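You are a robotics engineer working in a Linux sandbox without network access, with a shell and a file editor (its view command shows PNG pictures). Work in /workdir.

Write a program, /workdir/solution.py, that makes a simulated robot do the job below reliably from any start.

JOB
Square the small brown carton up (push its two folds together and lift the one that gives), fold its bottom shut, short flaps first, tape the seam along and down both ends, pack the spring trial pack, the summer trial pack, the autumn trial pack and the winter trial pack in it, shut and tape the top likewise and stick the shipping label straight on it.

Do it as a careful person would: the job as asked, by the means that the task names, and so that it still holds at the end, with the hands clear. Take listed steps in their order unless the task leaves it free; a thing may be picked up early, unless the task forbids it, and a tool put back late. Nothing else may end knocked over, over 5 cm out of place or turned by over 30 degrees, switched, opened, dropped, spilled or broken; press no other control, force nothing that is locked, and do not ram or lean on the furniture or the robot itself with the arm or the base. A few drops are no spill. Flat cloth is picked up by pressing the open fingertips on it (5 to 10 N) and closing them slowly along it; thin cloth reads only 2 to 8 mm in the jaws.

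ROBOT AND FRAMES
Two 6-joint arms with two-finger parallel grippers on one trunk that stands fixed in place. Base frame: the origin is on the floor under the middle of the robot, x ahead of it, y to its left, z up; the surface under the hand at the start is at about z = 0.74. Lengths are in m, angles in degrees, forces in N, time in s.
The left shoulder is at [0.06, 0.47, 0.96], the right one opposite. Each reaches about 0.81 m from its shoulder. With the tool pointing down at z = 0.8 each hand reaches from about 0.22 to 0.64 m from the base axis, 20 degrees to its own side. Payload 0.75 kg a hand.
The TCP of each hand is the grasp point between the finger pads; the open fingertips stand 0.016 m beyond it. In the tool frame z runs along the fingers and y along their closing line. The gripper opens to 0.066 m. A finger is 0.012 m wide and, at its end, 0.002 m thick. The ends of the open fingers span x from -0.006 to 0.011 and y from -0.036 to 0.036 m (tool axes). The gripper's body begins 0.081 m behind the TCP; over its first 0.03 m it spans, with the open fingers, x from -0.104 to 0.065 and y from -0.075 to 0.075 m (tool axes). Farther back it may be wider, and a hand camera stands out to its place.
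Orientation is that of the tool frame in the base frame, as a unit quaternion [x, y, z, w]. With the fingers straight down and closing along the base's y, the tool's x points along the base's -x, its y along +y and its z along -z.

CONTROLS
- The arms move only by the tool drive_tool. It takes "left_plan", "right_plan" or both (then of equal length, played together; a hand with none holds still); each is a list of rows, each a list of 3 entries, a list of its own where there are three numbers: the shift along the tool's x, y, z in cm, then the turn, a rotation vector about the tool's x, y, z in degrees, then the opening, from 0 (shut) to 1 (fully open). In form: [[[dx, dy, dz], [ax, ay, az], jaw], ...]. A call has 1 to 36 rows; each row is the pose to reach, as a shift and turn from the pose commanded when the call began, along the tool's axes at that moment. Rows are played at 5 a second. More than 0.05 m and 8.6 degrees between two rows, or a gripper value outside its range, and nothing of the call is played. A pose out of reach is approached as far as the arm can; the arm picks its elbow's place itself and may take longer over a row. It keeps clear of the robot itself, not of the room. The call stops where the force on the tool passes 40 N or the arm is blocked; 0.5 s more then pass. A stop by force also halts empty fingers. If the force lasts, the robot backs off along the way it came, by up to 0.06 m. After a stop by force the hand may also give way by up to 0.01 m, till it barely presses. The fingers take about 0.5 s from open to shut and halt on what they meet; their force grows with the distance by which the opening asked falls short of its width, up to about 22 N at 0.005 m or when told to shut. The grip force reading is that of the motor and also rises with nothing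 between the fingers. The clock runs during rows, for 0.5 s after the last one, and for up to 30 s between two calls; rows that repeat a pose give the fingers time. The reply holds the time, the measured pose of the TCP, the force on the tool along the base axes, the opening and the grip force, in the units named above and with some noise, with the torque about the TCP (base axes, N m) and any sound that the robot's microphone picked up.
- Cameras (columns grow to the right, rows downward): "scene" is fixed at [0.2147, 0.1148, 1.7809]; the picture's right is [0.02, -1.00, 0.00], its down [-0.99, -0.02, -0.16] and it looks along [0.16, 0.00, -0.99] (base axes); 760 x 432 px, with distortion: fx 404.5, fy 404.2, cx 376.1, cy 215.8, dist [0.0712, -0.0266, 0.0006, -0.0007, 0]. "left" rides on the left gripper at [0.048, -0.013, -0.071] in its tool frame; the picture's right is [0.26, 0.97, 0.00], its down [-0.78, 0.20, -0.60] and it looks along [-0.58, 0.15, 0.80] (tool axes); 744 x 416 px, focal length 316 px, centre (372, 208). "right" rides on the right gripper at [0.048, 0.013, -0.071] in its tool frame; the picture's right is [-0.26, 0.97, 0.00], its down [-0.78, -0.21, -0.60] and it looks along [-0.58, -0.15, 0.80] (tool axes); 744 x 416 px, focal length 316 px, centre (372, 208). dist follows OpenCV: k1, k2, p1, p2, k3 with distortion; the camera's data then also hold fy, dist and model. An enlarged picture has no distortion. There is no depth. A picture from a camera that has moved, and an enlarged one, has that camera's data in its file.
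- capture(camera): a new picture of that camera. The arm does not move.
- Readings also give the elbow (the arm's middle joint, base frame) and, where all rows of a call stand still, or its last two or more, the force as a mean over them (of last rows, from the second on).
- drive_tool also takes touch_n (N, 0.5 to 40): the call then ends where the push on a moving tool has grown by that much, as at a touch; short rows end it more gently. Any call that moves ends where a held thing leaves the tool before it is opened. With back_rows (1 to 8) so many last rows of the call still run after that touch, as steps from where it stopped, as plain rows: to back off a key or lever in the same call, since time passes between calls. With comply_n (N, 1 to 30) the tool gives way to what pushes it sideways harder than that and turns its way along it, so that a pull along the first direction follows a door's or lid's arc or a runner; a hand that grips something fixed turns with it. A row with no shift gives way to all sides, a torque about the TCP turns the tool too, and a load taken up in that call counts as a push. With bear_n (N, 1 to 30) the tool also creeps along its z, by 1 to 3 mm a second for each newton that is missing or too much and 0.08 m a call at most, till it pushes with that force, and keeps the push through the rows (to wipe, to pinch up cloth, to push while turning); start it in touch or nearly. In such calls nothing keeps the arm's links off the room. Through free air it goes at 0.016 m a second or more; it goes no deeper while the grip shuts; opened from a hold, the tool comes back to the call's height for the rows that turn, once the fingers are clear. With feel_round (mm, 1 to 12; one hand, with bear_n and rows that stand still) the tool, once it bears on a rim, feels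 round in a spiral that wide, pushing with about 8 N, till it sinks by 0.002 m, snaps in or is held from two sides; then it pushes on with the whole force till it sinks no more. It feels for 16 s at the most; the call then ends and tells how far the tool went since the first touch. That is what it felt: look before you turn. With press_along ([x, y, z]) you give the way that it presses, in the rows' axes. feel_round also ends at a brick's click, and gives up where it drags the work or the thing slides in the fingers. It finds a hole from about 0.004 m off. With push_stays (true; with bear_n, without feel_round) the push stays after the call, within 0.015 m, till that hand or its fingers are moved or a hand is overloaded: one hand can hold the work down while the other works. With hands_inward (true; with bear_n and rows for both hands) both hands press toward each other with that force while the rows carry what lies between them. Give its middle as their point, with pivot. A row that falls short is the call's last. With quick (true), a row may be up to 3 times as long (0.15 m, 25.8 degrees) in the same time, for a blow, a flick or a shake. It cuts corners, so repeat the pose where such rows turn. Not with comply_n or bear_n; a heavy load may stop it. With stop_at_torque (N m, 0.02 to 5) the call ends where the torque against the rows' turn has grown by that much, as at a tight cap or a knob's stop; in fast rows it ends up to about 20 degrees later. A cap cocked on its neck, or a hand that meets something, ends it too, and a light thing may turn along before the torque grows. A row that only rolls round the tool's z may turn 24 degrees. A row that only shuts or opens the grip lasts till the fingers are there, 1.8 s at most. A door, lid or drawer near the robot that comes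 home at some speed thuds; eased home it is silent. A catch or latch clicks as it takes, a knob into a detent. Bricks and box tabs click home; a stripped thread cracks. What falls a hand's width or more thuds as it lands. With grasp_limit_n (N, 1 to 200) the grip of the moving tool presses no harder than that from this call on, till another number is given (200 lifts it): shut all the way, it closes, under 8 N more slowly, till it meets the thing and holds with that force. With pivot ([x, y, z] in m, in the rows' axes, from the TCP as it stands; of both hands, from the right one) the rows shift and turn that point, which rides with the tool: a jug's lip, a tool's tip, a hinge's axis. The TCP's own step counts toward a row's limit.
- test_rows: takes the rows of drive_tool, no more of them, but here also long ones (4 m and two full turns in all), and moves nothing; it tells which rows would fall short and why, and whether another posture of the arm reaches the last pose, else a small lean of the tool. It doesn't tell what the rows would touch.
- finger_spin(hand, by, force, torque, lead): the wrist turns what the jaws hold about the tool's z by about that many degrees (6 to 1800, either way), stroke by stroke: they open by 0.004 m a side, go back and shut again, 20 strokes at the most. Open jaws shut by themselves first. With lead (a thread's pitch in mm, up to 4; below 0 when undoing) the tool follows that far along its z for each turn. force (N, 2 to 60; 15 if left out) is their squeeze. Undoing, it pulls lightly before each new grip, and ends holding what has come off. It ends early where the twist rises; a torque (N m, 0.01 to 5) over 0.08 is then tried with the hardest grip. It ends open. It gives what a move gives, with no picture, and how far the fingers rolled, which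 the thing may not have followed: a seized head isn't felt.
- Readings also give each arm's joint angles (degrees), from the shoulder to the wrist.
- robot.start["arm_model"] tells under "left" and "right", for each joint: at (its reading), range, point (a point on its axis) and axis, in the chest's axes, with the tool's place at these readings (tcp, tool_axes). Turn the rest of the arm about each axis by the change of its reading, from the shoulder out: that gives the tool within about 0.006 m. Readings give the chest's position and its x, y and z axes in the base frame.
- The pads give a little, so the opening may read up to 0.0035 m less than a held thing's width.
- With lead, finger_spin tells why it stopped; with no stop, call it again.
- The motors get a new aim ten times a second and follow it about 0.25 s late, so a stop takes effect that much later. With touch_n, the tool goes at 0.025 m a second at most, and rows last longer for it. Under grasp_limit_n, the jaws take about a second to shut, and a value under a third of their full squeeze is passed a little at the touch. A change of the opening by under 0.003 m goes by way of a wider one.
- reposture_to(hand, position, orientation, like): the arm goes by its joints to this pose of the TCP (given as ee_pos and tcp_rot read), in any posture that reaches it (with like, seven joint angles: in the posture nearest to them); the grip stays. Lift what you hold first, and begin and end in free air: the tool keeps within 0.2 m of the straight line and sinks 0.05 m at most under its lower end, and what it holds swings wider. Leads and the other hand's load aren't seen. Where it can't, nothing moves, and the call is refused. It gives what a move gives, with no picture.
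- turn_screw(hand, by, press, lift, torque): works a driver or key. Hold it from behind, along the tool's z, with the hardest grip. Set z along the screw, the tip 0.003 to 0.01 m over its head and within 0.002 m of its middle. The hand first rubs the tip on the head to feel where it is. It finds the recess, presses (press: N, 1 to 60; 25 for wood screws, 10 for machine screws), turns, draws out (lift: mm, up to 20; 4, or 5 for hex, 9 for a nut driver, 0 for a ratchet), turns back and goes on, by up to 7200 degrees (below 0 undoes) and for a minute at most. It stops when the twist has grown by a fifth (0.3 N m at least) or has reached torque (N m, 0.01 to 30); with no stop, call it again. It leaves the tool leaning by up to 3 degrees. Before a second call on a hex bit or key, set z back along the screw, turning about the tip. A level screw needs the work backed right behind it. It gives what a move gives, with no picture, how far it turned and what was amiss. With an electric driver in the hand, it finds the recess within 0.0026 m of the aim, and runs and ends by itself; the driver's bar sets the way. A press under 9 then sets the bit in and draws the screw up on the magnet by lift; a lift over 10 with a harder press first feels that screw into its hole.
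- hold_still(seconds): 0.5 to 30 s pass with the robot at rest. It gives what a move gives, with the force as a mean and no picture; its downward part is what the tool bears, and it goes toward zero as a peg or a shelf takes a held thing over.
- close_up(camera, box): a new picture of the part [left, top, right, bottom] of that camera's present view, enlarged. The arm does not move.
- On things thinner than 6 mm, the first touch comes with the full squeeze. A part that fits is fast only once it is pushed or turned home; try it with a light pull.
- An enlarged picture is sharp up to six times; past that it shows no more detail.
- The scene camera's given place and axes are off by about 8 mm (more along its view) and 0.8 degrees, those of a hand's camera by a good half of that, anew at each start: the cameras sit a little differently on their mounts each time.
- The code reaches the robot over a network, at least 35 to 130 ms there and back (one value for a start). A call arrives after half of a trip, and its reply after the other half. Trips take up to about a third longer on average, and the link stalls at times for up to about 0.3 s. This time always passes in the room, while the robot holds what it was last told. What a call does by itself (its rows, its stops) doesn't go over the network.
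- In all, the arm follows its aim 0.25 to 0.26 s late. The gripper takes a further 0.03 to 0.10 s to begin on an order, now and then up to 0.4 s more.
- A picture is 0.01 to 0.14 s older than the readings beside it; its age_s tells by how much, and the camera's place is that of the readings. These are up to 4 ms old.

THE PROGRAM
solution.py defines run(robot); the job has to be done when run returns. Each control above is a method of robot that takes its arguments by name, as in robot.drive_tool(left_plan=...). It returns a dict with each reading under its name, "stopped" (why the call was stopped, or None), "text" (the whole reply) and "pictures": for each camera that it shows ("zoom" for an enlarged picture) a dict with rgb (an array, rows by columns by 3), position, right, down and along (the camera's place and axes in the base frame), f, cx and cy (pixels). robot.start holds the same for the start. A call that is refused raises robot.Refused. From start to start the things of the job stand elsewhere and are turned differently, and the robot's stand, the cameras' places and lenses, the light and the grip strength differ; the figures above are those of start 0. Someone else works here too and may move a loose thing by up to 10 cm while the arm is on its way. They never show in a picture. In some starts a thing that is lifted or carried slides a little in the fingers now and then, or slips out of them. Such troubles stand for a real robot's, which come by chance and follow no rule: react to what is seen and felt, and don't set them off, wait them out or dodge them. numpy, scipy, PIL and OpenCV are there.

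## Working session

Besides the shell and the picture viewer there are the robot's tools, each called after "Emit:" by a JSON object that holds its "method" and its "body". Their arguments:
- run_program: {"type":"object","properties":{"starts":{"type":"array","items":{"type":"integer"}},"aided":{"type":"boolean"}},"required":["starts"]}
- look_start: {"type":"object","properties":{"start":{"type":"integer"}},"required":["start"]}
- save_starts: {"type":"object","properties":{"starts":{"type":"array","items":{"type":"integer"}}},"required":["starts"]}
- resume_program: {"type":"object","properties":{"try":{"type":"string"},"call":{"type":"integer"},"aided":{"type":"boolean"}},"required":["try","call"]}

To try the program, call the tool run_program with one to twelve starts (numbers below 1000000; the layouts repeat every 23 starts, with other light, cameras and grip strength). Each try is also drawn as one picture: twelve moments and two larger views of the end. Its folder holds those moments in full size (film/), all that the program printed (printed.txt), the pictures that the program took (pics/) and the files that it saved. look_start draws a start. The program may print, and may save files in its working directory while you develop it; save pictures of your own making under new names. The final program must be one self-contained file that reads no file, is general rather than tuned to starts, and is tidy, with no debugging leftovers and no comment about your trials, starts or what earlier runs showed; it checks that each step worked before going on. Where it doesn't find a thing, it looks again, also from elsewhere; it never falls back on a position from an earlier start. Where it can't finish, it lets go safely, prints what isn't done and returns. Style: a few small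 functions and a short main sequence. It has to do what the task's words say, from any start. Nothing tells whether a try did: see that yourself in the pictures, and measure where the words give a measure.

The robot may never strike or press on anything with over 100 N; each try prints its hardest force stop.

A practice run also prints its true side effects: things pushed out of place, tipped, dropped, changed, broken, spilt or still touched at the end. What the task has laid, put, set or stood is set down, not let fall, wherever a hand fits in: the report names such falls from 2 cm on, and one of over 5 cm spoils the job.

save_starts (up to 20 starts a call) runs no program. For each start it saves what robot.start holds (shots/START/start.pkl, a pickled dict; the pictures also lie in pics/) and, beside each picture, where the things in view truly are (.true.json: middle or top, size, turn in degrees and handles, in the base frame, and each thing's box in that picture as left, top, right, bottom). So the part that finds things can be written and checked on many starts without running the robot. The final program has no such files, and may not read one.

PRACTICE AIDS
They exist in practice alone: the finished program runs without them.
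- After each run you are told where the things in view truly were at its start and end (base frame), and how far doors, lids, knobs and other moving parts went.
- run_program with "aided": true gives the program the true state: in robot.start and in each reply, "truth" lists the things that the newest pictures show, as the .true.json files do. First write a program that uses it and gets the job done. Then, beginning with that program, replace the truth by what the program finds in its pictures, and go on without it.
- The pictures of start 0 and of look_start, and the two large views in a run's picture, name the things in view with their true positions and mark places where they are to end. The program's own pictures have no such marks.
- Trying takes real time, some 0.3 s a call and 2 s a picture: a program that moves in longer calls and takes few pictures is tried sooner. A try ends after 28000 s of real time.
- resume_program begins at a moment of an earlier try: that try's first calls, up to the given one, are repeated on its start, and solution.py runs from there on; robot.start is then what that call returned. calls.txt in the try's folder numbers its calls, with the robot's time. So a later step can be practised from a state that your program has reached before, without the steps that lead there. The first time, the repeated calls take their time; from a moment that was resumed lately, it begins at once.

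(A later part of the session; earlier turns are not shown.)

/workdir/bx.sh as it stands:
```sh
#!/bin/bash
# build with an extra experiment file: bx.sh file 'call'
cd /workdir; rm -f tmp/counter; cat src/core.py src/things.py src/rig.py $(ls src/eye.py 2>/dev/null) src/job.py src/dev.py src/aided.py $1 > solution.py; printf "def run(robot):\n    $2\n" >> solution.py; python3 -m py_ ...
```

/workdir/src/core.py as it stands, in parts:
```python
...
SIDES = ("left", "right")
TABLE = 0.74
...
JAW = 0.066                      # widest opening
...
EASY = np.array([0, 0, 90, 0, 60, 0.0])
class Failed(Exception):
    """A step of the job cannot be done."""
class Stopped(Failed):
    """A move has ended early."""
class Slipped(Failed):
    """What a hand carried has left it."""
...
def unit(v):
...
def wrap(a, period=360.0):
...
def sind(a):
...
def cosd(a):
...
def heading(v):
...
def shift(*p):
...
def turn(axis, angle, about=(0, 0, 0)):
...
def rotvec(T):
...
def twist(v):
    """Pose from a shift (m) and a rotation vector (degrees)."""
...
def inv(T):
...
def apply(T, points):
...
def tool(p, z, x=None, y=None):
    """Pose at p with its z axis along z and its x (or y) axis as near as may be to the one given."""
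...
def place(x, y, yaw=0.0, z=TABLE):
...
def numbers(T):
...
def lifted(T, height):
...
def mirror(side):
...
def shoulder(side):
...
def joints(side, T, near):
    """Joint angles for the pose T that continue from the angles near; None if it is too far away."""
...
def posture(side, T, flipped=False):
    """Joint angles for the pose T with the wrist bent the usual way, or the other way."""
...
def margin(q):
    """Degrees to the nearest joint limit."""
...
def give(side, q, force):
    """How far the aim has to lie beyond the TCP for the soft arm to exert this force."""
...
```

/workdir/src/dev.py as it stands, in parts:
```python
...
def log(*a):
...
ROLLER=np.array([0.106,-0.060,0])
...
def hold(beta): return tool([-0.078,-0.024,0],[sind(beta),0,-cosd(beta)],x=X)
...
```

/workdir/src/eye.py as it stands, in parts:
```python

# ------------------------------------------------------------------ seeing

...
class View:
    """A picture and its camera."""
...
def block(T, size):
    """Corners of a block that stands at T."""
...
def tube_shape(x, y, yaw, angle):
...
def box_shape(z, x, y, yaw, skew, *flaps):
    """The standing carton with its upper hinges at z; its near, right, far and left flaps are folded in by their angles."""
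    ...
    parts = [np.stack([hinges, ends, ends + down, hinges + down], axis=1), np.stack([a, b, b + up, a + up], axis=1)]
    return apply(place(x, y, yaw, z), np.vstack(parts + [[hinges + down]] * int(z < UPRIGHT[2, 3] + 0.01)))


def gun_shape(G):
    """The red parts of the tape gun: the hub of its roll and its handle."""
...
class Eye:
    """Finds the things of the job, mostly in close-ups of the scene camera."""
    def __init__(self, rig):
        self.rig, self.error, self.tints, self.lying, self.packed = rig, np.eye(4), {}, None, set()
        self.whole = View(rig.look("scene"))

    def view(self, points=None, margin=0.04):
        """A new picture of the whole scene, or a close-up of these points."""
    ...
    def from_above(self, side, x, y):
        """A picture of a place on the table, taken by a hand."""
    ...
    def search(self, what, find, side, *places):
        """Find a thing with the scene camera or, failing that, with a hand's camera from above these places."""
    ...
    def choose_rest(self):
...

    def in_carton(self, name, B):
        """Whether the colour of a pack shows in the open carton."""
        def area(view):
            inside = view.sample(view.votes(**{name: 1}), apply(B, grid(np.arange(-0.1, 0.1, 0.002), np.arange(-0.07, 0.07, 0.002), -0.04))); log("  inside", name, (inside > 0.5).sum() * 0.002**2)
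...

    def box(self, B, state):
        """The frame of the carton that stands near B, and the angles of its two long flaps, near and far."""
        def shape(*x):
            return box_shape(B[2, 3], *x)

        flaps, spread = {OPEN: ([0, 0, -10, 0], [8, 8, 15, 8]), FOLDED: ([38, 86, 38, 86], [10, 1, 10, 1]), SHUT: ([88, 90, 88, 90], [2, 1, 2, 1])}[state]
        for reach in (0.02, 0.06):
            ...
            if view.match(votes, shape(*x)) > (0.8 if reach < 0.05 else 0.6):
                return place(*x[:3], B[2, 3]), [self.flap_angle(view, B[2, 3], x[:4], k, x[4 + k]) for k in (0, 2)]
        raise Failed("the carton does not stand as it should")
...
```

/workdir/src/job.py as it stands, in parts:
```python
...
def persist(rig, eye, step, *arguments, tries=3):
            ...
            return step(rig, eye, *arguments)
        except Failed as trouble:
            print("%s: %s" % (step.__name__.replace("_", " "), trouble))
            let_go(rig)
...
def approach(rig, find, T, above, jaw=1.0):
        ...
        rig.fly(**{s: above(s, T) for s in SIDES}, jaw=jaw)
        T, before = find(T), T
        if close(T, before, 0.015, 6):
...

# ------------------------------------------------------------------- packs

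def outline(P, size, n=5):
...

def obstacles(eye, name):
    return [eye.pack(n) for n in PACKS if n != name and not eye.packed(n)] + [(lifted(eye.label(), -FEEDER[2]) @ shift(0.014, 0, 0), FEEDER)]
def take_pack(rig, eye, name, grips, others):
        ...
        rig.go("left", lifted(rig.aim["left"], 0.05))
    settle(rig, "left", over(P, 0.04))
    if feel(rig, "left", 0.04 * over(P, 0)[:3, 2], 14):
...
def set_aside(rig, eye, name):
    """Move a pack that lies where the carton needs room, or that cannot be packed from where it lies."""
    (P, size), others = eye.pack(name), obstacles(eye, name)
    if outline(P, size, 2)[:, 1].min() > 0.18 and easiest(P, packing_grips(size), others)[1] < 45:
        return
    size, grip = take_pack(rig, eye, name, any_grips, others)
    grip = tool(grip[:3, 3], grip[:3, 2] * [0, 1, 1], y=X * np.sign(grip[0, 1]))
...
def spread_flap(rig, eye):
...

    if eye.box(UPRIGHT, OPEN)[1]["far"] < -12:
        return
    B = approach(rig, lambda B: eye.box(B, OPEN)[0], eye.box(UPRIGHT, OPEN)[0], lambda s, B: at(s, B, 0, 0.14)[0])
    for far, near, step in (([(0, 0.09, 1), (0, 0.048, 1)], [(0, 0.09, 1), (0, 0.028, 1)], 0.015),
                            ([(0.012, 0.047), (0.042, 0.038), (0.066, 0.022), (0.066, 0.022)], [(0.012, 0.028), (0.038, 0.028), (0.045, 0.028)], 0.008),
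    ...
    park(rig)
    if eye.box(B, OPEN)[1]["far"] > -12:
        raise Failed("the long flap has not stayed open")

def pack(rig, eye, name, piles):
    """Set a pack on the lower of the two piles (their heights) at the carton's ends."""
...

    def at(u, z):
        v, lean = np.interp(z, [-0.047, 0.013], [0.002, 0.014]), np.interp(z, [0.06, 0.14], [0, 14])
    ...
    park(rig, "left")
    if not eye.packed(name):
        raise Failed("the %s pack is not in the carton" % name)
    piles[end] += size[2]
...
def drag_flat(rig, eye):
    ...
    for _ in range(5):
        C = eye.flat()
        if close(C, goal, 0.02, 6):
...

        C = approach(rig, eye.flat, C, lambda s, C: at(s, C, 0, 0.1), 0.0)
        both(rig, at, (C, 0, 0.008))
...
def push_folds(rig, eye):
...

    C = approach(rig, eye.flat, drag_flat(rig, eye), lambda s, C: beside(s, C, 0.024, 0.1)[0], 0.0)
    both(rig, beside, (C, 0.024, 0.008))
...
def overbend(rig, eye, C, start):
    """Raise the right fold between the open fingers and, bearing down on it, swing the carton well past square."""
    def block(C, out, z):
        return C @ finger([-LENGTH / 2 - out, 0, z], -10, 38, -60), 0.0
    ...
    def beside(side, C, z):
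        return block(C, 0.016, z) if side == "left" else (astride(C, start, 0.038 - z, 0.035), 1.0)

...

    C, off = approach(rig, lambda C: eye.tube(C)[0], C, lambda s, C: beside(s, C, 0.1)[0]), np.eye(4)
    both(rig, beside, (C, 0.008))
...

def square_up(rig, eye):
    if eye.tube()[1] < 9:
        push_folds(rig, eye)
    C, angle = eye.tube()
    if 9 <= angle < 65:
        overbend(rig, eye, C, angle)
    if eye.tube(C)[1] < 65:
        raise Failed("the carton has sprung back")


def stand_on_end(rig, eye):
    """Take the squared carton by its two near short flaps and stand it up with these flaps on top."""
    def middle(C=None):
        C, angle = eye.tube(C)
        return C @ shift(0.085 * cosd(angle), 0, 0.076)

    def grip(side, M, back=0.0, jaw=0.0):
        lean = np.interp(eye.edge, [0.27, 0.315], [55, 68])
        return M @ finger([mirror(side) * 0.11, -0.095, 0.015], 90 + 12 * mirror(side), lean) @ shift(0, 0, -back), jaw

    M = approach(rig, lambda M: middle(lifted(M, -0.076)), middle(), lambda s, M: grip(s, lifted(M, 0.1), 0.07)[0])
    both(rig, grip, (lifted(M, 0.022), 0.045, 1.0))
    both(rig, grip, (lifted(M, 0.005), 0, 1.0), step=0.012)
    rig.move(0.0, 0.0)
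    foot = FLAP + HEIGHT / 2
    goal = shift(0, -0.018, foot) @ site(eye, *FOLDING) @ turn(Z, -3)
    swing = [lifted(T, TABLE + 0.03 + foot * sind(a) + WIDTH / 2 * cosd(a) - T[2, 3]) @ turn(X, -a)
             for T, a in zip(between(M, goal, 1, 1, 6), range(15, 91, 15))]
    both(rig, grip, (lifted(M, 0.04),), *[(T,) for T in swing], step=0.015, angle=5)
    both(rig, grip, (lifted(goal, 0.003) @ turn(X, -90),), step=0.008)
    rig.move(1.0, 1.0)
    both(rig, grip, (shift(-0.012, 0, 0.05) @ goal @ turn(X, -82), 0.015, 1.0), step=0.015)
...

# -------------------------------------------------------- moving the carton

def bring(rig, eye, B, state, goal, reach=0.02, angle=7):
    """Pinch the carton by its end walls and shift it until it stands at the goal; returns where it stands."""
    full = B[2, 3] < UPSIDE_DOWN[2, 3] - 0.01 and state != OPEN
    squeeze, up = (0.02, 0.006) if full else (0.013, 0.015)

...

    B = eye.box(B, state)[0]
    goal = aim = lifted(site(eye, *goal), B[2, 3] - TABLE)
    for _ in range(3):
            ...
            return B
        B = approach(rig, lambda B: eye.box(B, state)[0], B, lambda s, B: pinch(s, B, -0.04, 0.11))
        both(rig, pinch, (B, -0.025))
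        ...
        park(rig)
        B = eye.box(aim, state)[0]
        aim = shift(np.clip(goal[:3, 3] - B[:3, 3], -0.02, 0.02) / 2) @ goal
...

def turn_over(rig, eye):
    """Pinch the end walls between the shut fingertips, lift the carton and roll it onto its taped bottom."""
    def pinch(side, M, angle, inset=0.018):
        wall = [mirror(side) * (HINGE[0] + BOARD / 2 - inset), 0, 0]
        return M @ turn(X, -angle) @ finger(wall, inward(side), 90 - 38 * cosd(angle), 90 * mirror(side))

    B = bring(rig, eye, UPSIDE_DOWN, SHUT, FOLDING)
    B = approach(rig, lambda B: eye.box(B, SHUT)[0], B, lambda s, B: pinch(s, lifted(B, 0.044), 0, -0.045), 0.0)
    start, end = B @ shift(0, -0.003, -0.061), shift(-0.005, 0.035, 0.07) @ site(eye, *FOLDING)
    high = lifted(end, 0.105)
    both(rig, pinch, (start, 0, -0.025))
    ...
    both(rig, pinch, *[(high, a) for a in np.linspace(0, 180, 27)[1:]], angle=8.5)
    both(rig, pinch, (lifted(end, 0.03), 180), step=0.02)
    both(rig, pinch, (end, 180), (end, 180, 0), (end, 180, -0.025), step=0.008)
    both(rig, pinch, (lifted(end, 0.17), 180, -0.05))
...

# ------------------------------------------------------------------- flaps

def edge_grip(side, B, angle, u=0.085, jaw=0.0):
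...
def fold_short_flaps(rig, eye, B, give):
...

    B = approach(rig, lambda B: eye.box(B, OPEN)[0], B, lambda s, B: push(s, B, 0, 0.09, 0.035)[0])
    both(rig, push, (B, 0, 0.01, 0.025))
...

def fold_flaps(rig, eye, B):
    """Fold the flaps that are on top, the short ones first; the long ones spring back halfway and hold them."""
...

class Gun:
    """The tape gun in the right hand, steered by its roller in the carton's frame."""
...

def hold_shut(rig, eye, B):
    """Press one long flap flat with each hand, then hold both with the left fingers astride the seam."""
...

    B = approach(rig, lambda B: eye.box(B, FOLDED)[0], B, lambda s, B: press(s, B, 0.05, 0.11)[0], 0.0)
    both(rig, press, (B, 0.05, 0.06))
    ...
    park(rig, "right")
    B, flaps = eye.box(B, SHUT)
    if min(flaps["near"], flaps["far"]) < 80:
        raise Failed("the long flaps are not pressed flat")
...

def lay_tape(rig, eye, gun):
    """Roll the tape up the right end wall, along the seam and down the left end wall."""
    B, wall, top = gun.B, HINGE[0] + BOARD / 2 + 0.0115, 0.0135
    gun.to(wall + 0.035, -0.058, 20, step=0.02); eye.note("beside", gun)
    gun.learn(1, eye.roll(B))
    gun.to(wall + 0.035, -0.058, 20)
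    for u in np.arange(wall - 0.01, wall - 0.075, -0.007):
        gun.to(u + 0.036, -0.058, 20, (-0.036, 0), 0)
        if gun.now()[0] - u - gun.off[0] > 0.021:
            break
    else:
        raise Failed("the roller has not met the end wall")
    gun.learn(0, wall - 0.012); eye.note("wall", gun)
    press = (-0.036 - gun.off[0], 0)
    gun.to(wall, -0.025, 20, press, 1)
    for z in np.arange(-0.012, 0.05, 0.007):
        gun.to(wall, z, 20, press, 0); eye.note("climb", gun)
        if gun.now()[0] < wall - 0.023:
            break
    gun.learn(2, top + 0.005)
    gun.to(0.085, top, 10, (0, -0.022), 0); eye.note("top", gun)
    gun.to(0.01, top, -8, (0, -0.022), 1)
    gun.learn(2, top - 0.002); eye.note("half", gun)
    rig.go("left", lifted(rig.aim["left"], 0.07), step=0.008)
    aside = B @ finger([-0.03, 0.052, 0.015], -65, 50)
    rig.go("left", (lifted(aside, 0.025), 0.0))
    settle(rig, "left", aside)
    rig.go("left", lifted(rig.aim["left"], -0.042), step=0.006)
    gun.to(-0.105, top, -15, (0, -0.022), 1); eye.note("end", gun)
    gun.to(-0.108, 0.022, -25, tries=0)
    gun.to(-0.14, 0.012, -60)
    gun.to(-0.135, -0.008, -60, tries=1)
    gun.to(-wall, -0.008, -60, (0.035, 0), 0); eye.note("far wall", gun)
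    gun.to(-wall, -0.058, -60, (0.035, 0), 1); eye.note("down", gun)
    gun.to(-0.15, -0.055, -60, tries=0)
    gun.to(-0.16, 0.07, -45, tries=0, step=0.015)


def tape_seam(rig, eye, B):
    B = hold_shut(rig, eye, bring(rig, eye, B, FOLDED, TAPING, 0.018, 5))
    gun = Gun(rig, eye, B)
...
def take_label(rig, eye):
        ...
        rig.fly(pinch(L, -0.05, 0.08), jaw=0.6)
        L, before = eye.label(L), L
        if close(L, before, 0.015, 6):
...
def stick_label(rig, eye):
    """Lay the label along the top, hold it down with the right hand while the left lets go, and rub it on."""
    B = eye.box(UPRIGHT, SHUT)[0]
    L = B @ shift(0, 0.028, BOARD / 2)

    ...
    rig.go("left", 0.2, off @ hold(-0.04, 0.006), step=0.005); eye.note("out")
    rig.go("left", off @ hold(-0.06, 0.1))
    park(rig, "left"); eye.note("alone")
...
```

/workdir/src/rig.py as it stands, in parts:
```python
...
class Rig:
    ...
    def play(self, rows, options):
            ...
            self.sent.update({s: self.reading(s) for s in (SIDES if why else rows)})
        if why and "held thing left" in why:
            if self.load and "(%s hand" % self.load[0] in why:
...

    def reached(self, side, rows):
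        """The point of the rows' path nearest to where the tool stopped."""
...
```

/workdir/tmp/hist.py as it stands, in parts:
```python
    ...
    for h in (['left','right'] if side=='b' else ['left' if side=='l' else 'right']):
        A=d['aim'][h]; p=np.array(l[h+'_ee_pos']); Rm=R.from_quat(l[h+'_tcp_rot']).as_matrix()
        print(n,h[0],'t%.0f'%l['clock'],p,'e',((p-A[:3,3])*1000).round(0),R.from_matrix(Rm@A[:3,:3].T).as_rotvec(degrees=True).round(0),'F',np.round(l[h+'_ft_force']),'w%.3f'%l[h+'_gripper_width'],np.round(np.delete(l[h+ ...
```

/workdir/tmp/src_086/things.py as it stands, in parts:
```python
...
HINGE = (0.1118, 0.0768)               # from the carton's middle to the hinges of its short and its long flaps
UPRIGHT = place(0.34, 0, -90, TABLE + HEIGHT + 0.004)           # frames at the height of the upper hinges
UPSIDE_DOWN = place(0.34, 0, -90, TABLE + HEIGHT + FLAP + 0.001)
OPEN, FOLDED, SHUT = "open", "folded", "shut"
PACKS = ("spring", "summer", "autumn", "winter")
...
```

```bash
cd /workdir; python3 - <<'E'
def sub(s,a,b,n=1):
    assert s.count(a)>=1,a
    if n==1: assert s.count(a)==1,(s.count(a),a)
    return s.replace(a,b)
def cut(s,a,b,new):
    i=s.index(a); j=s.index(b,i) if b else len(s)
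    return s[:i]+new+s[j:]
# ---- rig
s=open('src/rig.py').read()
s=cut(s,'        if why and "held thing left" in why:','    def reached','''        short = np.array(re.findall(r"row (\\d+): [^;]*; short by ([\\d.]+) m and ([\\d.]+) degrees", text), float).reshape(-1, 3)
        if why and "held thing left" in why:
            if self.load and "(%s hand" % self.load[0] in why:
                load, self.load = self.load[1], None
                raise Slipped(load + " has slipped out of the fingers")
            return self.resume(rows, int(re.search(r"row (\\d+)", why).group(1)) - 1, before, options)
        if len(short) and not why and (short[:, 1:] < [0.012, 7]).all():
            return short[0, 0] >= len(plans[s + "_plan"]) or self.resume(rows, int(short[0, 0]), {}, options)
        if stopped and not options.get("touch_n"):
            raise Stopped(why or "a pose is out of reach")
        return not stopped

    def resume(self, rows, done, others, options):
        rest = {s: [(self.true(s, T), jaw) for T, jaw in r[done:] or r[-1:]] for s, r in rows.items()}
        return self.move(**{**others, **rest}, **options)

''')
open('src/rig.py','w').write(s)
# ---- things
s=open('src/things.py').read()
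s=cut(s,'UPRIGHT = ','OPEN, FOLDED','''UPRIGHT, UPSIDE_DOWN = HEIGHT + 0.004, HEIGHT + FLAP + 0.001       # heights of the upper hinges, where the carton's frame is
''')
open('src/things.py','w').write(s)
# ---- eye
s=open('src/eye.py').read()
s=sub(s,'int(z < UPRIGHT[2, 3] + 0.01)','int(z < TABLE + UPRIGHT + 0.01)')
s=sub(s,'''        self.rig, self.error, self.tints, self.lying, self.packed = rig, np.eye(4), {}, None, set()
''','''        self.rig, self.error, self.tints = rig, np.eye(4), {}
        self.lying, self.standing = None, None            # the carton as it was last seen
        self.packed = {}                                  # for each pack in the carton, its end and its height
''')
s=sub(s,'''    def box(self, B, state):
        """The frame of the carton that stands near B, and the angles of its two long flaps, near and far."""
        def shape(*x):
            return box_shape(B[2, 3], *x)

''','''    def box(self, state, near=None):
        """The frame of the standing carton, and the angles of its two long flaps, near and far."""
        def shape(*x):
            return box_shape(B[2, 3], *x)

        B = self.standing if near is None else near
''')
s=sub(s,'''                return place(*x[:3], B[2, 3]), [self''','''                self.standing = place(*x[:3], B[2, 3])
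                return self.standing, [self''')
s=sub(s,'''    def in_carton(self, name, B):
        """Whether the colour of a pack shows in the open carton."""
''','''    def in_carton(self, name):
        """Whether the colour of a pack shows in the open carton."""
        B = self.standing

''')
open('src/eye.py','w').write(s)
# ---- job
s=open('src/job.py').read()
s=sub(s,'''        except Failed as trouble:
            print("%s: %s"''','''        except (Failed, rig.robot.Refused) as trouble:
            print("%s: %s"''')
s=sub(s,'T, before = find(T), T','T, before = find(), T')
s=sub(s,'''# ------------------------------------------------------------------- packs
''','''def get_bearings(rig, eye):
    eye.choose_rest()
    park(rig)
    eye.calibrate()
    eye.survey()
    for s in SIDES:
        eye.trim_wrist(s)


# ------------------------------------------------------------------- packs
''')
s=cut(s,'def obstacles(eye, name):','    settle(rig, "left", over(P, 0.04))','''def take_pack(rig, eye, name, grips, others, found=None):
    """Lift a pack with the left hand; returns its size and the grip."""
    def over(P, back):
        return P @ grip @ shift(0, 0, -back)

    for _ in range(4):
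        P, size = found or eye.pack(name)
        grip = easiest(P, grips(size), others)[0]
        if grip is None:
            raise Failed("the %s pack is out of reach" % name)
        rig.fly(lifted(over(P, 0.075), 0.05), jaw=1.0)
        rig.go("left", over(P, 0.075))
        if eye.pack_stays(name, P, size):
            break
        rig.go("left", lifted(rig.aim["left"], 0.05))
        park(rig, "left")
        found = None
    else:
        raise Failed("the %s pack does not stay where it was seen" % name)
''')
s=sub(s,'''    (P, size), others = eye.pack(name), obstacles(eye, name)
''','''    (P, size), others = eye.pack(name), eye.obstacles(name)
''')
s=sub(s,'take_pack(rig, eye, name, any_grips, others)','take_pack(rig, eye, name, any_grips, others, (P, size))')
s=sub(s,'''    if eye.box(UPRIGHT, OPEN)[1]["far"] < -12:
        return
    B = approach(rig, lambda B: eye.box(B, OPEN)[0], eye.box(UPRIGHT, OPEN)[0], lambda s, B: at(s, B, 0, 0.14)[0])
''','''    B, (_, far) = eye.box(OPEN)
    if far < -12:
        return
    B = approach(rig, lambda: eye.box(OPEN)[0], B, lambda s, B: at(s, B, 0, 0.14)[0])
''')
s=sub(s,'if eye.box(B, OPEN)[1]["far"] > -12:','if eye.box(OPEN)[1][1] > -10:')
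s=cut(s,'def pack(rig, eye, name, piles):','    def at(u, z):','''def put_in(rig, eye, name):
    """Set a pack on the lower of the two piles at the carton's ends."""
    piles = {end: sum(height for e, height in eye.packed.values() if e == end) for end in (1, -1)}
    end, B = min(piles, key=piles.get), eye.box(OPEN)[0]
    size, _ = take_pack(rig, eye, name, packing_grips, eye.obstacles(name))
    low, eye.packed[name] = 0.004 - HEIGHT + piles[end] + size[2], (end, size[2])

''')
s=cut(s,'''    if not eye.packed(name):
        raise Failed("the %s pack is not in''','# ------','''

def pack(rig, eye, name):
    if name in eye.packed and eye.in_carton(name):
        return
    eye.packed.pop(name, None)
    put_in(rig, eye, name)
    if not eye.in_carton(name):
        raise Failed("the %s pack is not in the carton" % name)


''')
s=sub(s,'C = eye.flat()','C = eye.tube(changed=True)[0]')
s=sub(s,'approach(rig, eye.flat, C,','approach(rig, lambda: eye.tube()[0], C,')
s=sub(s,'approach(rig, eye.flat, drag_flat','approach(rig, lambda: eye.tube()[0], drag_flat')
s=sub(s,'approach(rig, lambda C: eye.tube(C)[0], C,','approach(rig, lambda: eye.tube()[0], C,')
s=s.replace('def block(C, out, z):','def brace(C, out, z):').replace('block(C, 0.','brace(C, 0.')
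s=cut(s,'def square_up(rig, eye):','    def grip(side, M','''def square_up(rig, eye):
    C, angle = eye.tube(changed=True)
    if angle < 9:
        push_folds(rig, eye)
        C, angle = eye.tube(changed=True)
    if 9 <= angle < 65:
        overbend(rig, eye, C, angle)
        C, angle = eye.tube(changed=True)
    if angle < 65:
        raise Failed("the carton has sprung back")


def stand_up(rig, eye):
    """Take the squared carton by its two near short flaps and stand it up with these flaps on top."""
    def middle():
        C, angle = eye.tube()
        return C @ shift(0.085 * cosd(angle), 0, 0.076)

''')
s=sub(s,'approach(rig, lambda M: middle(lifted(M, -0.076)), middle(),','approach(rig, middle, middle(),')
s=sub(s,'''    both(rig, grip, (lifted(goal, 0.003) @ turn(X, -90),), step=0.008)
''','''    eye.standing = lifted(goal, UPSIDE_DOWN - foot)
    both(rig, grip, (lifted(goal, 0.003) @ turn(X, -90),), step=0.008)
''')
s=sub(s,'''    rig.move(0.0, 0.0)
    foot''','''    rig.move(0.0, 0.0)
    if min(rig.width(s) for s in SIDES) < 0.001:
        raise Failed("a short flap is not between the fingers")
    foot''')
s=sub(s,'''# -------------------------------------------------------- moving the carton

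def bring(rig, eye, B, state, goal,''','''def stand_on_end(rig, eye):
    if eye.standing is None:
        stand_up(rig, eye)
    eye.box(OPEN)


# -------------------------------------------------------- moving the carton

def upright(B):
    return B[2, 3] < TABLE + UPRIGHT + 0.01


def bring(rig, eye, state, goal,''')
s=sub(s,'full = B[2, 3] < UPSIDE_DOWN[2, 3] - 0.01 and state != OPEN\n    squeeze, up = (0.02, 0.006) if full else','squeeze, up = (0.02, 0.006) if eye.packed else')
s=sub(s,'''    B = eye.box(B, state)[0]
    goal = aim''','''    B = eye.box(state)[0]
    goal = aim''')
s=sub(s,'lambda B: eye.box(B, state)[0]','lambda: eye.box(state)[0]')
s=sub(s,'eye.box(aim, state)[0]','eye.box(state, aim)[0]')
s=sub(s,'''    B = bring(rig, eye, UPSIDE_DOWN, SHUT, FOLDING)
    B = approach(rig, lambda B: eye.box(B, SHUT)[0],''','''    B = bring(rig, eye, SHUT, FOLDING)
    B = approach(rig, lambda: eye.box(SHUT)[0],''')
s=sub(s,'def turn_over(rig, eye):','def roll_over(rig, eye):')
s=sub(s,'''    both(rig, pinch, (lifted(end, 0.03), 180), step=0.02)
''','''    eye.standing = lifted(end, UPRIGHT - 0.07)
    both(rig, pinch, (lifted(end, 0.03), 180), step=0.02)
''')
s=sub(s,'''# ------------------------------------------------------------------- flaps
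''','''def turn_over(rig, eye):
    if not upright(eye.standing):
        roll_over(rig, eye)
    if eye.tape_on_top(eye.box(OPEN)[0]).mean() > 0.7:
        eye.standing = lifted(eye.standing, UPSIDE_DOWN - UPRIGHT)
        raise Failed("the carton has not turned with the hands")


# ------------------------------------------------------------------- flaps
''')
s=sub(s,'approach(rig, lambda B: eye.box(B, OPEN)[0], B, lambda s, B: push','approach(rig, lambda: eye.box(OPEN)[0], B, lambda s, B: push')
s=cut(s,'def fold_flaps(rig, eye, B):','# ------','''def fold_flaps(rig, eye):
    """Fold the flaps that are on top, the short ones first; the long ones spring back halfway and hold them."""
    bring(rig, eye, OPEN, FOLDING, 0.05, 14)
    B, (_, far) = eye.box(OPEN)
    B, unroll = fold_short_flaps(rig, eye, B, 0.0 if upright(B) else 0.006)
    fold_long_flaps(rig, eye, B, far, unroll)
    if min(eye.box(FOLDED)[1]) < 26:
        raise Failed("the flaps have not stayed folded")


''')
s=cut(s,'class Gun:','def hold_shut','''def take_gun(rig, eye):
    """Lift the tape gun by its handle; returns the pose in which it lay, one clear of the table, and the joint angles there."""
    for _ in range(4):
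        G = eye.gun()
        T, q = gun_grip(G)
        rig.repose("right", lifted(T, 0.08), q)
        if eye.gun_stays(G):
            break
        rig.repose("right", rig.rest["right"], posture("right", rig.rest["right"]))
    else:
        raise Failed("the tape gun does not stay where it was seen")
    settle(rig, "right", lifted(T, 0.05))
    rig.go("right", lifted(rig.aim["right"], -0.05), step=0.012)
    rig.go("right", 0.0); eye.note("grasp")
    if not 0.017 < rig.width("right") < 0.027:
        raise Failed("the tape gun's handle is not between the fingers")
    rig.load, away = ("right", "the tape gun"), (T[:3, 3] - shoulder("right")) * [1, 1, 0]
    high = shift(0.2 * Z - unit(away) * max(0, np.linalg.norm(away) - 0.4)) @ T
    rig.go("right", lifted(T, 0.06), step=0.01)
    rig.go("right", high, step=0.02)
    return T, high, rig.angles("right")


def return_gun(rig, T, high, q):
    rig.glide(right=(high, joints("right", high, q)), rate=6)
    rig.go("right", lifted(T, 0.08), lifted(T, 0.04), step=0.02)
    rig.load = None
    rig.go("right", lifted(T, -0.003), None, step=0.006)
    rig.go("right", 1.0)
    rig.go("right", lifted(T, 0.12), step=0.015)
    rig.repose("right", rig.rest["right"], posture("right", rig.rest["right"]))


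class Roller:
    """The tape gun in the right hand, steered by its roller in the carton's frame."""

    def __init__(self, rig, B):
        self.rig, self.B, self.sag = rig, B, np.array([0, 0, 0.012])
        self.roller = apply(inv(holding(45)), ROLLER)

    def pose(self, p, pitch):
        """The tool's pose that has the roller at p and the gun pitched forward by so many degrees."""
        T = self.B @ turn(Y, pitch) @ tool([0, 0, 0], -Y, x=-Z) @ holding(45)
        return shift(apply(self.B, p) - apply(T, self.roller)) @ T

    def now(self):
        return apply(inv(self.B) @ self.rig.pose("right"), self.roller)

    def to(self, u, z, pitch, tries=2, step=0.012):
        """Go through free air to a place in the seam's plane, correcting for the arm's sag."""
        for k in range(tries + 1):
            self.rig.go("right", self.pose(self.sag + [u, 0, z], pitch), step=step, angle=6)
            error = [u, 0, z] - self.now()
            if np.abs(error).max() > 0.045:
                raise Failed("the tape gun is caught")
            if np.abs(error).max() < 0.004 or k == tries:
                break
            self.sag = np.clip(self.sag + 0.7 * error, -0.025, 0.03)

    def stroke(self, start, end, pitches, normal, force, side=0.0):
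        """Press the roller on a face of the carton and roll it along; returns how often the tape was heard to unroll."""
        rig, start, end = self.rig, np.array([start[0], side, start[1]]), np.array([end[0], side, end[1]])
        way, length, out = unit(end - start), np.linalg.norm(end - start), self.B[:3, :3] @ normal
        self.to(*(start + 0.016 * normal)[::2], pitches[0])
        soft = give("right", rig.angles("right"), out) @ out
        aim, done, rips, pressed = start + self.sag - (0.004 + 0.8 * force * soft) * normal, 0.0, 0, False
        for _ in range(8 + int(length / 0.008)):
            rig.go("right", self.pose(aim, np.interp(done, [0, length], pitches)), step=0.008, angle=5)
            rips += len(re.findall(r"\\brip\\b", rig.last["text"]))
            at, missing = self.now() - start, force - (rig.force("right") + GUN_WEIGHT * Z) @ out
            done, pressed = at @ way, pressed or missing < 3; self.note(aim - start, at, missing)
            if done > length - 0.002 or at @ normal < -0.03:
                break
            if (aim - start - at) @ way > 0.06:
                raise Failed("the tape gun is caught")
            aim = aim + pressed * min(0.015, length - done + 0.002) * way - 0.5 * np.clip(missing, -8, 8) * soft * normal - 0.5 * at[1] * Y
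        self.to(*(start + min(done, length) * way + 0.016 * normal)[::2], pitches[1], 0)
        return rips

    def note(self, *a):
        pass

    def tape(self, start, end, pitches, normal, force, rips):
        """Go over a stretch until the tape has taken all along it."""
        for side in (0, 0.006, -0.006):
            rips -= self.stroke(start, end, pitches, normal, force + 500 * abs(side), side); log("    rips missing", rips)
            if rips <= 0:
                return
        raise Failed("the tape does not take")


''')
s=sub(s,'approach(rig, lambda B: eye.box(B, FOLDED)[0], B,','approach(rig, lambda: eye.box(FOLDED)[0], B,')
s=sub(s,'''    B, flaps = eye.box(B, SHUT)
    if min(flaps["near"], flaps["far"]) < 80:''','''    B, flaps = eye.box(SHUT)
    if min(flaps) < 76:''')
s=cut(s,'def lay_tape(rig, eye, gun):','# ------','''def lay_tape(rig, eye, gun):
    """Roll the tape up the right end wall, along the seam and down the left end wall."""
    wall, top = HINGE[0] + BOARD / 2 + 0.0115, 0.0135
    gun.to(wall + 0.035, -0.055, 20, 0, 0.02)
    gun.tape((wall, -0.055), (wall, -0.006), (20, 20), X, 12, 3)
    gun.to(wall + 0.012, top + 0.016, 16, 0)
    gun.tape((0.105, top), (0.012, top), (12, -8), Z, 14, 5)
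    rig.go("left", lifted(rig.aim["left"], 0.07), step=0.008)
    aside = gun.B @ finger([-0.03, 0.052, 0.015], -65, 50)
    rig.go("left", (lifted(aside, 0.025), 0.0))
    settle(rig, "left", aside)
    rig.go("left", lifted(rig.aim["left"], -0.03), step=0.006)
    bear(rig, 18, left=-Z); eye.note("half", gun)
    gun.tape((0.02, top), (-0.104, top), (-8, -15), Z, 14, 6)
    gun.to(-0.115, top + 0.014, -30, 0)
    gun.to(-0.143, 0.012, -60, 0); eye.note("round", gun)
    gun.tape((-wall, -0.008), (-wall, -0.055), (-60, -60), -X, 12, 3); eye.note("down", gun)
    gun.to(-0.15, -0.055, -60, 0)
    gun.to(-0.16, 0.07, -45, 0, 0.015)


def tape_seam(rig, eye):
    B = hold_shut(rig, eye, bring(rig, eye, FOLDED, TAPING, 0.018, 5))
    home, gun = take_gun(rig, eye), Roller(rig, B)
    try:
        T = gun.pose([0.17, 0, 0.05], 10)
        rig.glide(right=(T, joints("right", T, EASY)), rate=6)
        lay_tape(rig, eye, gun)
    finally:
        rig.go("left", lifted(rig.pose("left"), 0.08), step=0.012)
        park(rig, "left")
        if rig.load:
            u = gun.now()[0]
            gun.to(u + 0.02 * np.sign(u), 0.09, -20, 0, 0.02)
            gun.to(0.17, 0.08, 5, 0, 0.03)
            return_gun(rig, *home)
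    B, flaps = eye.box(SHUT); log("  tape", ''.join('#' if t else '.' for t in eye.tape_on_top(B)))
    if min(flaps) < 80 or eye.tape_on_top(B).mean() < 0.85:
        raise Failed("the tape does not cover the seam")


''')
s=sub(s,'L, before = eye.label(L), L','L, before = eye.label(), L')
s=sub(s,'B = eye.box(UPRIGHT, SHUT)[0]\n','B = eye.box(SHUT)[0]\n')
s=cut(s,'''    rig.go("left", off @ hold(-0.06, 0.1))''',None,'''    rig.go("left", off @ hold(-0.1, 0.03), (off @ hold(-0.095, -0.03), 0.0), off @ hold(-0.072, -0.03), step=0.015); eye.note("alone")
    for jaw, start in ((0.6, 0.015), (0.25, 0.05), (0.95, 0.05)):
        rig.go("right", rub(start, 0, -0.012, jaw), rub(-0.058, 0, -0.012, jaw), rub(-0.058, 0, 0.025, jaw), rub(0.05, 0, 0.025, jaw), step=0.01); eye.note("rubbed")
    rig.move([off @ hold(-0.1, -0.03), off @ hold(-0.1, 0.1)], rub(0.05, 0, 0.08))
    park(rig); eye.note("end")
    B = eye.box(SHUT)[0]
    L = eye.fit_label(eye.view(block(B, [LENGTH, WIDTH, 0])), B @ shift(0, 0.028, BOARD / 2), 0.01)
    if L is None:
        raise Failed("the label is not on the carton")
    print("The label lies %.1f degrees off the carton's length." % abs(heading((inv(B) @ L)[:3, 0])))


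# --------------------------------------------------------------------- job

STEPS = ([("getting the bearings", get_bearings)] + [("making room", set_aside, name) for name in PACKS]
         + [("squaring the carton up", square_up), ("standing it on end", stand_on_end),
            ("folding the bottom", fold_flaps), ("taping the bottom", tape_seam),
            ("turning it over", turn_over), ("opening the top", spread_flap)]
         + [("packing the %s pack" % name, pack, name) for name in PACKS]
         + [("folding the top", fold_flaps), ("taping the top", tape_seam), ("sticking the label on", stick_label)])
''')
open('src/job.py','w').write(s)
s=open('src/things.py').read()
s+='GUN_WEIGHT = 5.0\n'
open('src/things.py','w').write(s)
E
grep -n "^ROLLER\|def project\|def close\|def dump\|def wall\|def stroke\|def hold\|def show\|def touch" src/dev.py
```

```text
27:def show(g,h,tag=''):
36:def project(pic,P):
69:def touch(g,h,d=(0,0,-0.05),n=6):
76:def wall(g):
89:ROLLER=np.array([0.106,-0.060,0])
106:def dump(g,*keys):
109:def stroke(g,side,ways,q=None):
152:def hold(beta): return tool([-0.078,-0.024,0],[sind(beta),0,-cosd(beta)],x=X)
```

```bash
cd /workdir; cp src/dev.py tmp/dev_086.py; cp src/aided.py tmp/aided_086.py; cat > src/dev.py <<'E'


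# ================= development only
import pickle, time, os, sys, json, copy, glob
np.set_printoptions(precision=4, suppress=True, linewidth=200)
LOG=open('log.txt','a') if os.path.basename(os.path.dirname(os.getcwd()))=='runs' else sys.stdout
def log(*a):
    print(*a,file=LOG); LOG.flush()
def print(*a,**k):
    import builtins; builtins.print(*a,**k)
    if not k and LOG is not sys.stdout: log('PRINT',*a)
class Spy:
    def __init__(s,robot):
        s.g=None; s.eye=None; s.r=robot; s.start=robot.start; s.Refused=robot.Refused; s.n=0; s.truth={}; s.now={}; s.note(robot.start)
    def note(s,r):
        if 'truth' in r:
            s.now={t['name'].replace('small brown carton','C').strip():t for t in r['truth']}
            s.truth.update(s.now)
    def __getattr__(s,name):
        f=getattr(s.r,name)
        def call(**kw):
            if s.g is not None and s.n: snap(s.g,str(s.n))
            r=f(**kw); s.n+=1; s.note(r)
            lines=[l for l in r['text'].split('\n') if not l.strip().startswith(('clock','left_','right_','chest','left j','right j','stops so far')) and l.strip() and 'times; it has' not in l and not (l.startswith('heard: rip') and 'snap' not in l)]
            if (r.get('stopped') and 'as much as was asked' not in r['stopped']) or (not r.get('stopped') and lines and name not in('capture','close_up')): log('  #%d %s:'%(s.n,name),str(r.get('stopped') or '')[:90],'|',' / '.join(l[:200] for l in lines if l not in str(r.get('stopped')) and str(r.get('stopped')) not in l))
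            if name in('capture','close_up') and s.eye is not None:
                pic=dict(r['pictures']['zoom' if name=='close_up' else kw['camera']]); pic['rgb']=cv2.imencode('.png',pic['rgb'],[cv2.IMWRITE_PNG_COMPRESSION,1])[1]
                fr=sys._getframe(1); tags=[]
                while fr and len(tags)<1:
                    if fr.f_code.co_name not in('look','view','hand_view','find','area','search','from_above','<lambda>'): tags.append(fr.f_code.co_name)
                    fr=fr.f_back
                os.makedirs('data',exist_ok=True)
                pickle.dump(dict(tag=tags[0],camera=kw['camera'],pic=pic,now=s.now,truth=dict(s.truth),last={a:b for a,b in s.g.last.items() if a not in('pictures','truth')},bias=s.g.bias,eye=eye_state(s.eye)),open('data/%04d_%s_%s.pkl'%(s.n,tags[0],kw['camera'] if name=='capture' or kw['camera']!='scene' else 'zoom'),'wb'))
            return r
        return call
Rig.warn=lambda s,side,worst,B,q: worst<0 and log('  LIMIT',side,round(worst,1),B[:3,3],q.round(0))
def eye_state(e):
    d={k:v for k,v in e.__dict__.items() if k!='rig'}
    if 'whole' in d: d['whole']={k:v for k,v in d['whole'].__dict__.items() if k not in('rgb','light','chroma','hidden')}
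    return d
def show(g,h,tag=''):
    P=g.pose(h); A=g.aim[h]
    log(tag,h[0],'#%d t%.0f'%(g.robot.n,g.last['clock']),'p',P[:3,3],'e',((P-A)[:3,3]*1000).round(0),rotvec(P@inv(A)).round(1),'F',g.force(h),'M',g.last[h+'_moment'],'w',g.width(h),'q',g.angles(h).round(0))
def snap(g,name):
    os.makedirs('ck',exist_ok=True)
    d={k:v for k,v in g.__dict__.items() if k!='robot'}
    d['last']={k:v for k,v in d['last'].items() if k!='pictures'}; d['aim']=g.aim
    pickle.dump((d,eye_state(g.robot.eye) if g.robot.eye else None,g.robot.n,g.robot.truth),open('ck/%s.pkl'%name,'wb'))
def begin(robot,run=None,name=None):
    spy=Spy(robot)
    if run is None:
        g=Rig(spy); eye=Seen(g); g.k=0; g.task=''
    else:
        d,e,n,truth=pickle.load(open(glob.glob('/workdir/runs/%s*/ck/%s.pkl'%(run,name))[0],'rb')); d.pop('aim'); g=Rig.__new__(Rig); g.__dict__.update(d); g.robot=spy; spy.n=n; spy.truth={**truth,**spy.truth}
        eye=Seen.__new__(Seen); eye.__dict__.update(e); eye.rig=g; w=View.__new__(View); w.__dict__.update(e['whole']); eye.whole=w
        log('resumed at',n,'clock',g.last['clock'],robot.start.get('clock'))
    spy.g=g; spy.eye=eye; return g,eye
def CF(g):
    t=g.robot.truth
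    if 'C' in g.robot.now or 'C inside' not in g.robot.now:
        c=t['C']; return shift(c['centre'][0],c['centre'][1],0.74)@turn(Z,c['yaw'])
    c=t['C inside']; return shift(c['top'][0],c['top'][1],0.74)@turn(Z,c['yaw'])@shift(0,0.045,0)
def twall(g):
    t=g.robot.now
    for k in('C left wall','C right wall'):
        if k in t: return t[k]['now']
    if 'C back wall' in t: return 180-t['C back wall']['now']
    return g.robot.truth['C left wall']['now']
def BF(g):
    t=g.robot.now
    if 'C' in t:
        c=t['C']; up=c['centre'][2]>0.83; a=twall(g)
        return place(c['centre'][0],c['centre'][1],c['yaw'],0.917 if up else 0.845)@shift(0.075*cosd(a),0.0768*sind(a) if up else -0.0768*sind(a),0)
    t=t.get('C inside') or g.robot.truth['C inside']
    return place(t['top'][0],t['top'][1],t['yaw'],0.917 if t['top'][2]>0.88 else 0.845)
def tflaps(g):
    up=BF(g)[2,3]>0.88; w='bottom' if up else 'top'
    return [round(g.robot.truth.get('C %s %s flap'%(n,w),{}).get('now',0)) for n in ('front' if up else 'back','back' if up else 'front','left','right')]
def TP(g,name):
    t=g.robot.truth[name]; return place(t['centre'][0],t['centre'][1],t['yaw'])
def GF(g):
    t=g.robot.truth['red tape gun']; return place(t['centre'][0],t['centre'][1],t['yaw'],0.769)@shift(0.036,0.008,0)
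def gun_true(g):
    t=g.robot.truth['red tape gun']; c=np.array(t['centre']); d=np.array(t['handles'][0])-c
    y=(g.pose('right')@inv(holding(45)))[:3,1]
    A=tool(c,d,y=y); R=tool([-0.036,-0.008,0],[-0.0943,-0.0167,0],y=Y)
    return A@inv(R)
def dump(g,*keys):
    for k,v in sorted(g.robot.now.items()):
        if k.startswith(keys or 'C'): log('   ',k,{a:b for a,b in v.items() if a not in('name','box','moves','shut_open','handles','size')})
def variant(options):
    import fcntl
    with open('/workdir/tmp/counter','a+') as f:
        fcntl.flock(f,fcntl.LOCK_EX); f.seek(0); n=len(f.read()); f.write('x')
    v=options[n%len(options)]; log('VARIANT',v,time.strftime('%H:%M:%S')); return v
class Dry:
    """kinematic stand-in for the robot"""
    Refused=Exception; n=0
    def __init__(s,aim=None,q=None):
        s.aim=aim or {h:finger([0.27,-0.43*mirror(h),1.02],0,10) for h in SIDES}; s.q=q or {h:joints(h,s.aim[h],np.array([0,0,90,0,60,0.])) for h in SIDES}
        s.w={h:0.066 for h in SIDES}; s.t=0; s.verbose=False; s.start=s.reply()
    def reply(s):
        r={'clock':s.t,'text':'','stopped':None,'pictures':{}}
        for h in SIDES:
            r.update({h+'_ee_pos':s.aim[h][:3,3].tolist(),h+'_tcp_rot':Rotation.from_matrix(s.aim[h][:3,:3]).as_quat().tolist(),h+'_joint angles':np.insert(s.q[h],2,0).tolist(),h+'_gripper_width':s.w[h],h+'_ft_force':[0,0,0],h+'_moment':[0,0,0]})
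        return r
    def drive_tool(s,**kw):
        out=''
        for h in SIDES:
            rows=kw.get(h+'_plan')
            if not rows: continue
            n=len(rows)
            A=s.aim[h]; worst=99; fast=0; low=99
            for d,a,j in rows:
                T=A@twist([*(np.array(d)/100),*a]); q=joints(h,T,s.q[h]); worst=min(worst,margin(q))
                if q is not None: fast=max(fast,np.abs(q-s.q[h]).max()); s.q[h]=q; low=min(low,q[2])
            s.aim[h]=T; s.w[h]=j*JAW
            out+=' %s m%.0f f%.0f e%.0f %s'%(h[0],worst,fast,low,s.q[h].round(0).astype(int))
        s.t+=n/5+0.5; print('  dry t%.0f'%s.t,out); return s.reply()
    def reposture_to(s,hand,position,orientation,like):
        T=shift(position); T[:3,:3]=Rotation.from_quat(orientation).as_matrix(); s.aim[hand]=T; s.q[hand]=joints(hand,T,np.delete(like,2)); print('  repose',hand,s.q[hand].round(0)); return s.reply()
    def capture(s,**k): return s.reply()
    close_up=hold_still=capture
def dry(): return Rig(Dry())
E
cat > src/aided.py <<'E'
def diff(A,B,period=360): return '(%.0f %.0f %.1f)'%(*(1000*(A-B)[:2,3]),wrap(heading(A[:3,0])-heading(B[:3,0]),period))
def safe(f):
    def h(*a,**k):
        try: f(*a,**k)
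        except (KeyError,IndexError) as e: log('   (no truth)',repr(e))
    return h
def at3(T): return '%.3f %.3f %.0f'%tuple(numbers(T))
class Seen(Eye):
    """the real eye, with its answers logged beside the truth"""
    def watch(s,f,report,*a,**k):
        t=time.process_time()
        try: r=f(s,*a,**k)
        except Failed:
            log('  NOT SEEN',f.__name__,'#%d'%s.rig.robot.n,'match %.2f'%getattr(s,'match',0)); raise
        safe(lambda: log('  %s #%d'%(f.__name__,s.rig.robot.n),report(s.rig,r),'m%.2f'%getattr(s,'match',0),'%.1fs'%(time.process_time()-t)))(); return r
    def tube(s,**k): return s.watch(Eye.tube,lambda g,r:'%s a%.0f true a%.0f err %s'%(at3(r[0]),r[1],twall(g),diff(r[0],CF(g))),**k)
    def box(s,*a): return s.watch(Eye.box,lambda g,r:'%s %s f%s true %s w%.0f t%s err %s'%(a[0],at3(r[0]),np.round(r[1]).astype(int),tflaps(g),twall(g),g.robot.now.get('C',{}).get('tilt'),diff(r[0],BF(g))),*a)
    def pack(s,n): return s.watch(Eye.pack,lambda g,r:'%s %s %s err %s tilt %s'%(n,at3(r[0]),'' if (r[1]==PACK).all() else r[1],diff(r[0],TP(g,n+' trial pack'),180),g.robot.truth[n+' trial pack']['tilt']),n)
    def gun(s): return s.watch(Eye.gun,lambda g,r:'%s err %s'%(at3(r),diff(r,GF(g))))
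    def label(s): return s.watch(Eye.label,lambda g,r:'%s err %s'%(at3(r),diff(r,TP(g,'shipping label')@turn(Z,90),180)))
    def in_carton(s,n): return s.watch(Eye.in_carton,lambda g,r:'%s %s at %s tilt %s'%(n,r,apply(inv(BF(g)),g.robot.truth[n+' trial pack']['centre']).round(3),g.robot.truth[n+' trial pack']['tilt']),n)
    def survey(s):
        Eye.survey(s); log('  edge %.3f'%s.edge,'cam',s.whole.camera[:3,3],'rest',s.rig.rest['right'][:2,3])
    def trim_wrist(s,side):
        Eye.trim_wrist(s,side); log('  bias',side,s.rig.bias[side].round(1))
    @safe
    def note(s,tag,gun=None):
        g=s.rig; t=g.robot.truth
        if not NOTES or not t: return
        F=[g.force(h).round(0).astype(int) for h in SIDES]
        if tag=='grasp': s.view(gun_shape(GF(g)),0.05); log('    grasp',apply(inv(GF(g)),g.pose('right')[:3,3])-HANDLE,g.width('right')); return
        if not isinstance(tag,str): s.view(tube_shape(*s.lying),0.06); log('   ',tag,'#%d'%g.robot.n,round(twall(g)),at3(CF(g)),*F); return
        s.view(block(s.standing,[0.24,0.2,0]),0.06); B=BF(g); x=''
        if gun: G=inv(B)@gun_true(g); x='roller %s phi %.0f read %s'%(apply(G,ROLLER).round(3),heading([-G[2,0],-G[0,0]]),gun.now().round(3))
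        elif 'label' in g.task:
            l=t['shipping label']; x='label %s %s %s'%(apply(inv(B),l['centre']).round(3),round(wrap(l['yaw']+90-heading(B[:3,0]))),l['tilt'])
        log('   ',tag,'#%d'%g.robot.n,at3(B),tflaps(g),*F,x)
NOTES=1
def roller_note(s,aim,at,missing):
    g=s.rig; x=''; rips=len(re.findall(r"\brip\b",g.last['text']))
    if NOTES>1:
        g.robot.eye.view(block(s.B,[0.24,0.2,0]),0.06); G=inv(BF(g))@gun_true(g); x='true %s phi %.0f'%((1000*apply(G,ROLLER)).round().astype(int),heading([-G[2,0],-G[0,0]]))
    log('      #%d'%g.robot.n,'read',(1000*s.now()).round().astype(int),'lead',(1000*(aim-at)).round().astype(int),'miss %.0f'%missing,x,'RIP '*rips)
Roller.note=roller_note
def job(robot,run=None,ck=None,stop=None,tries=3,notes=1,skip=()):
    global NOTES; NOTES=notes
    g,eye=begin(robot,run,ck)
    for k,(what,step,*a) in list(enumerate(STEPS))[g.k:stop]:
        if k in skip: continue
        g.task=what; g.k=k; snap(g,'s%d'%k); log('==',k,what,'call',g.robot.n,'t',g.last['clock'])
        try: persist(g,eye,step,*a,tries=tries)
        except (Failed,robot.Refused) as e: log('GAVE UP',what,e); return g,eye
    g.k=k+1; snap(g,'s%d'%(k+1)); log('FINISHED call',g.robot.n,'t',g.last['clock']); return g,eye
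E
cat > tmp/x1.py <<'E'
def look_all(robot):
    g,eye=job(robot,stop=1)
    for s in SIDES: eye.trim_wrist(s)
    for f,a in [(eye.pack,(n,)) for n in PACKS]+[(eye.gun,()),(eye.label,())]:
        try: f(*a)
        except Failed as e: log(e)
    log([(at3(P)) for P,s in eye.obstacles('spring')])
    for s,p in (('left',(0.4,0.35)),('right',(0.5,-0.47)),('left',(0.6,0.25))): eye.from_above(s,*p)
E
./bx.sh tmp/x1.py 'look_all(robot)'; sed -i "s/d\['aim'\]\[h\]/d['sent'][h]/" tmp/hist.py
```

```text
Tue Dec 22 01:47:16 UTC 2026
```

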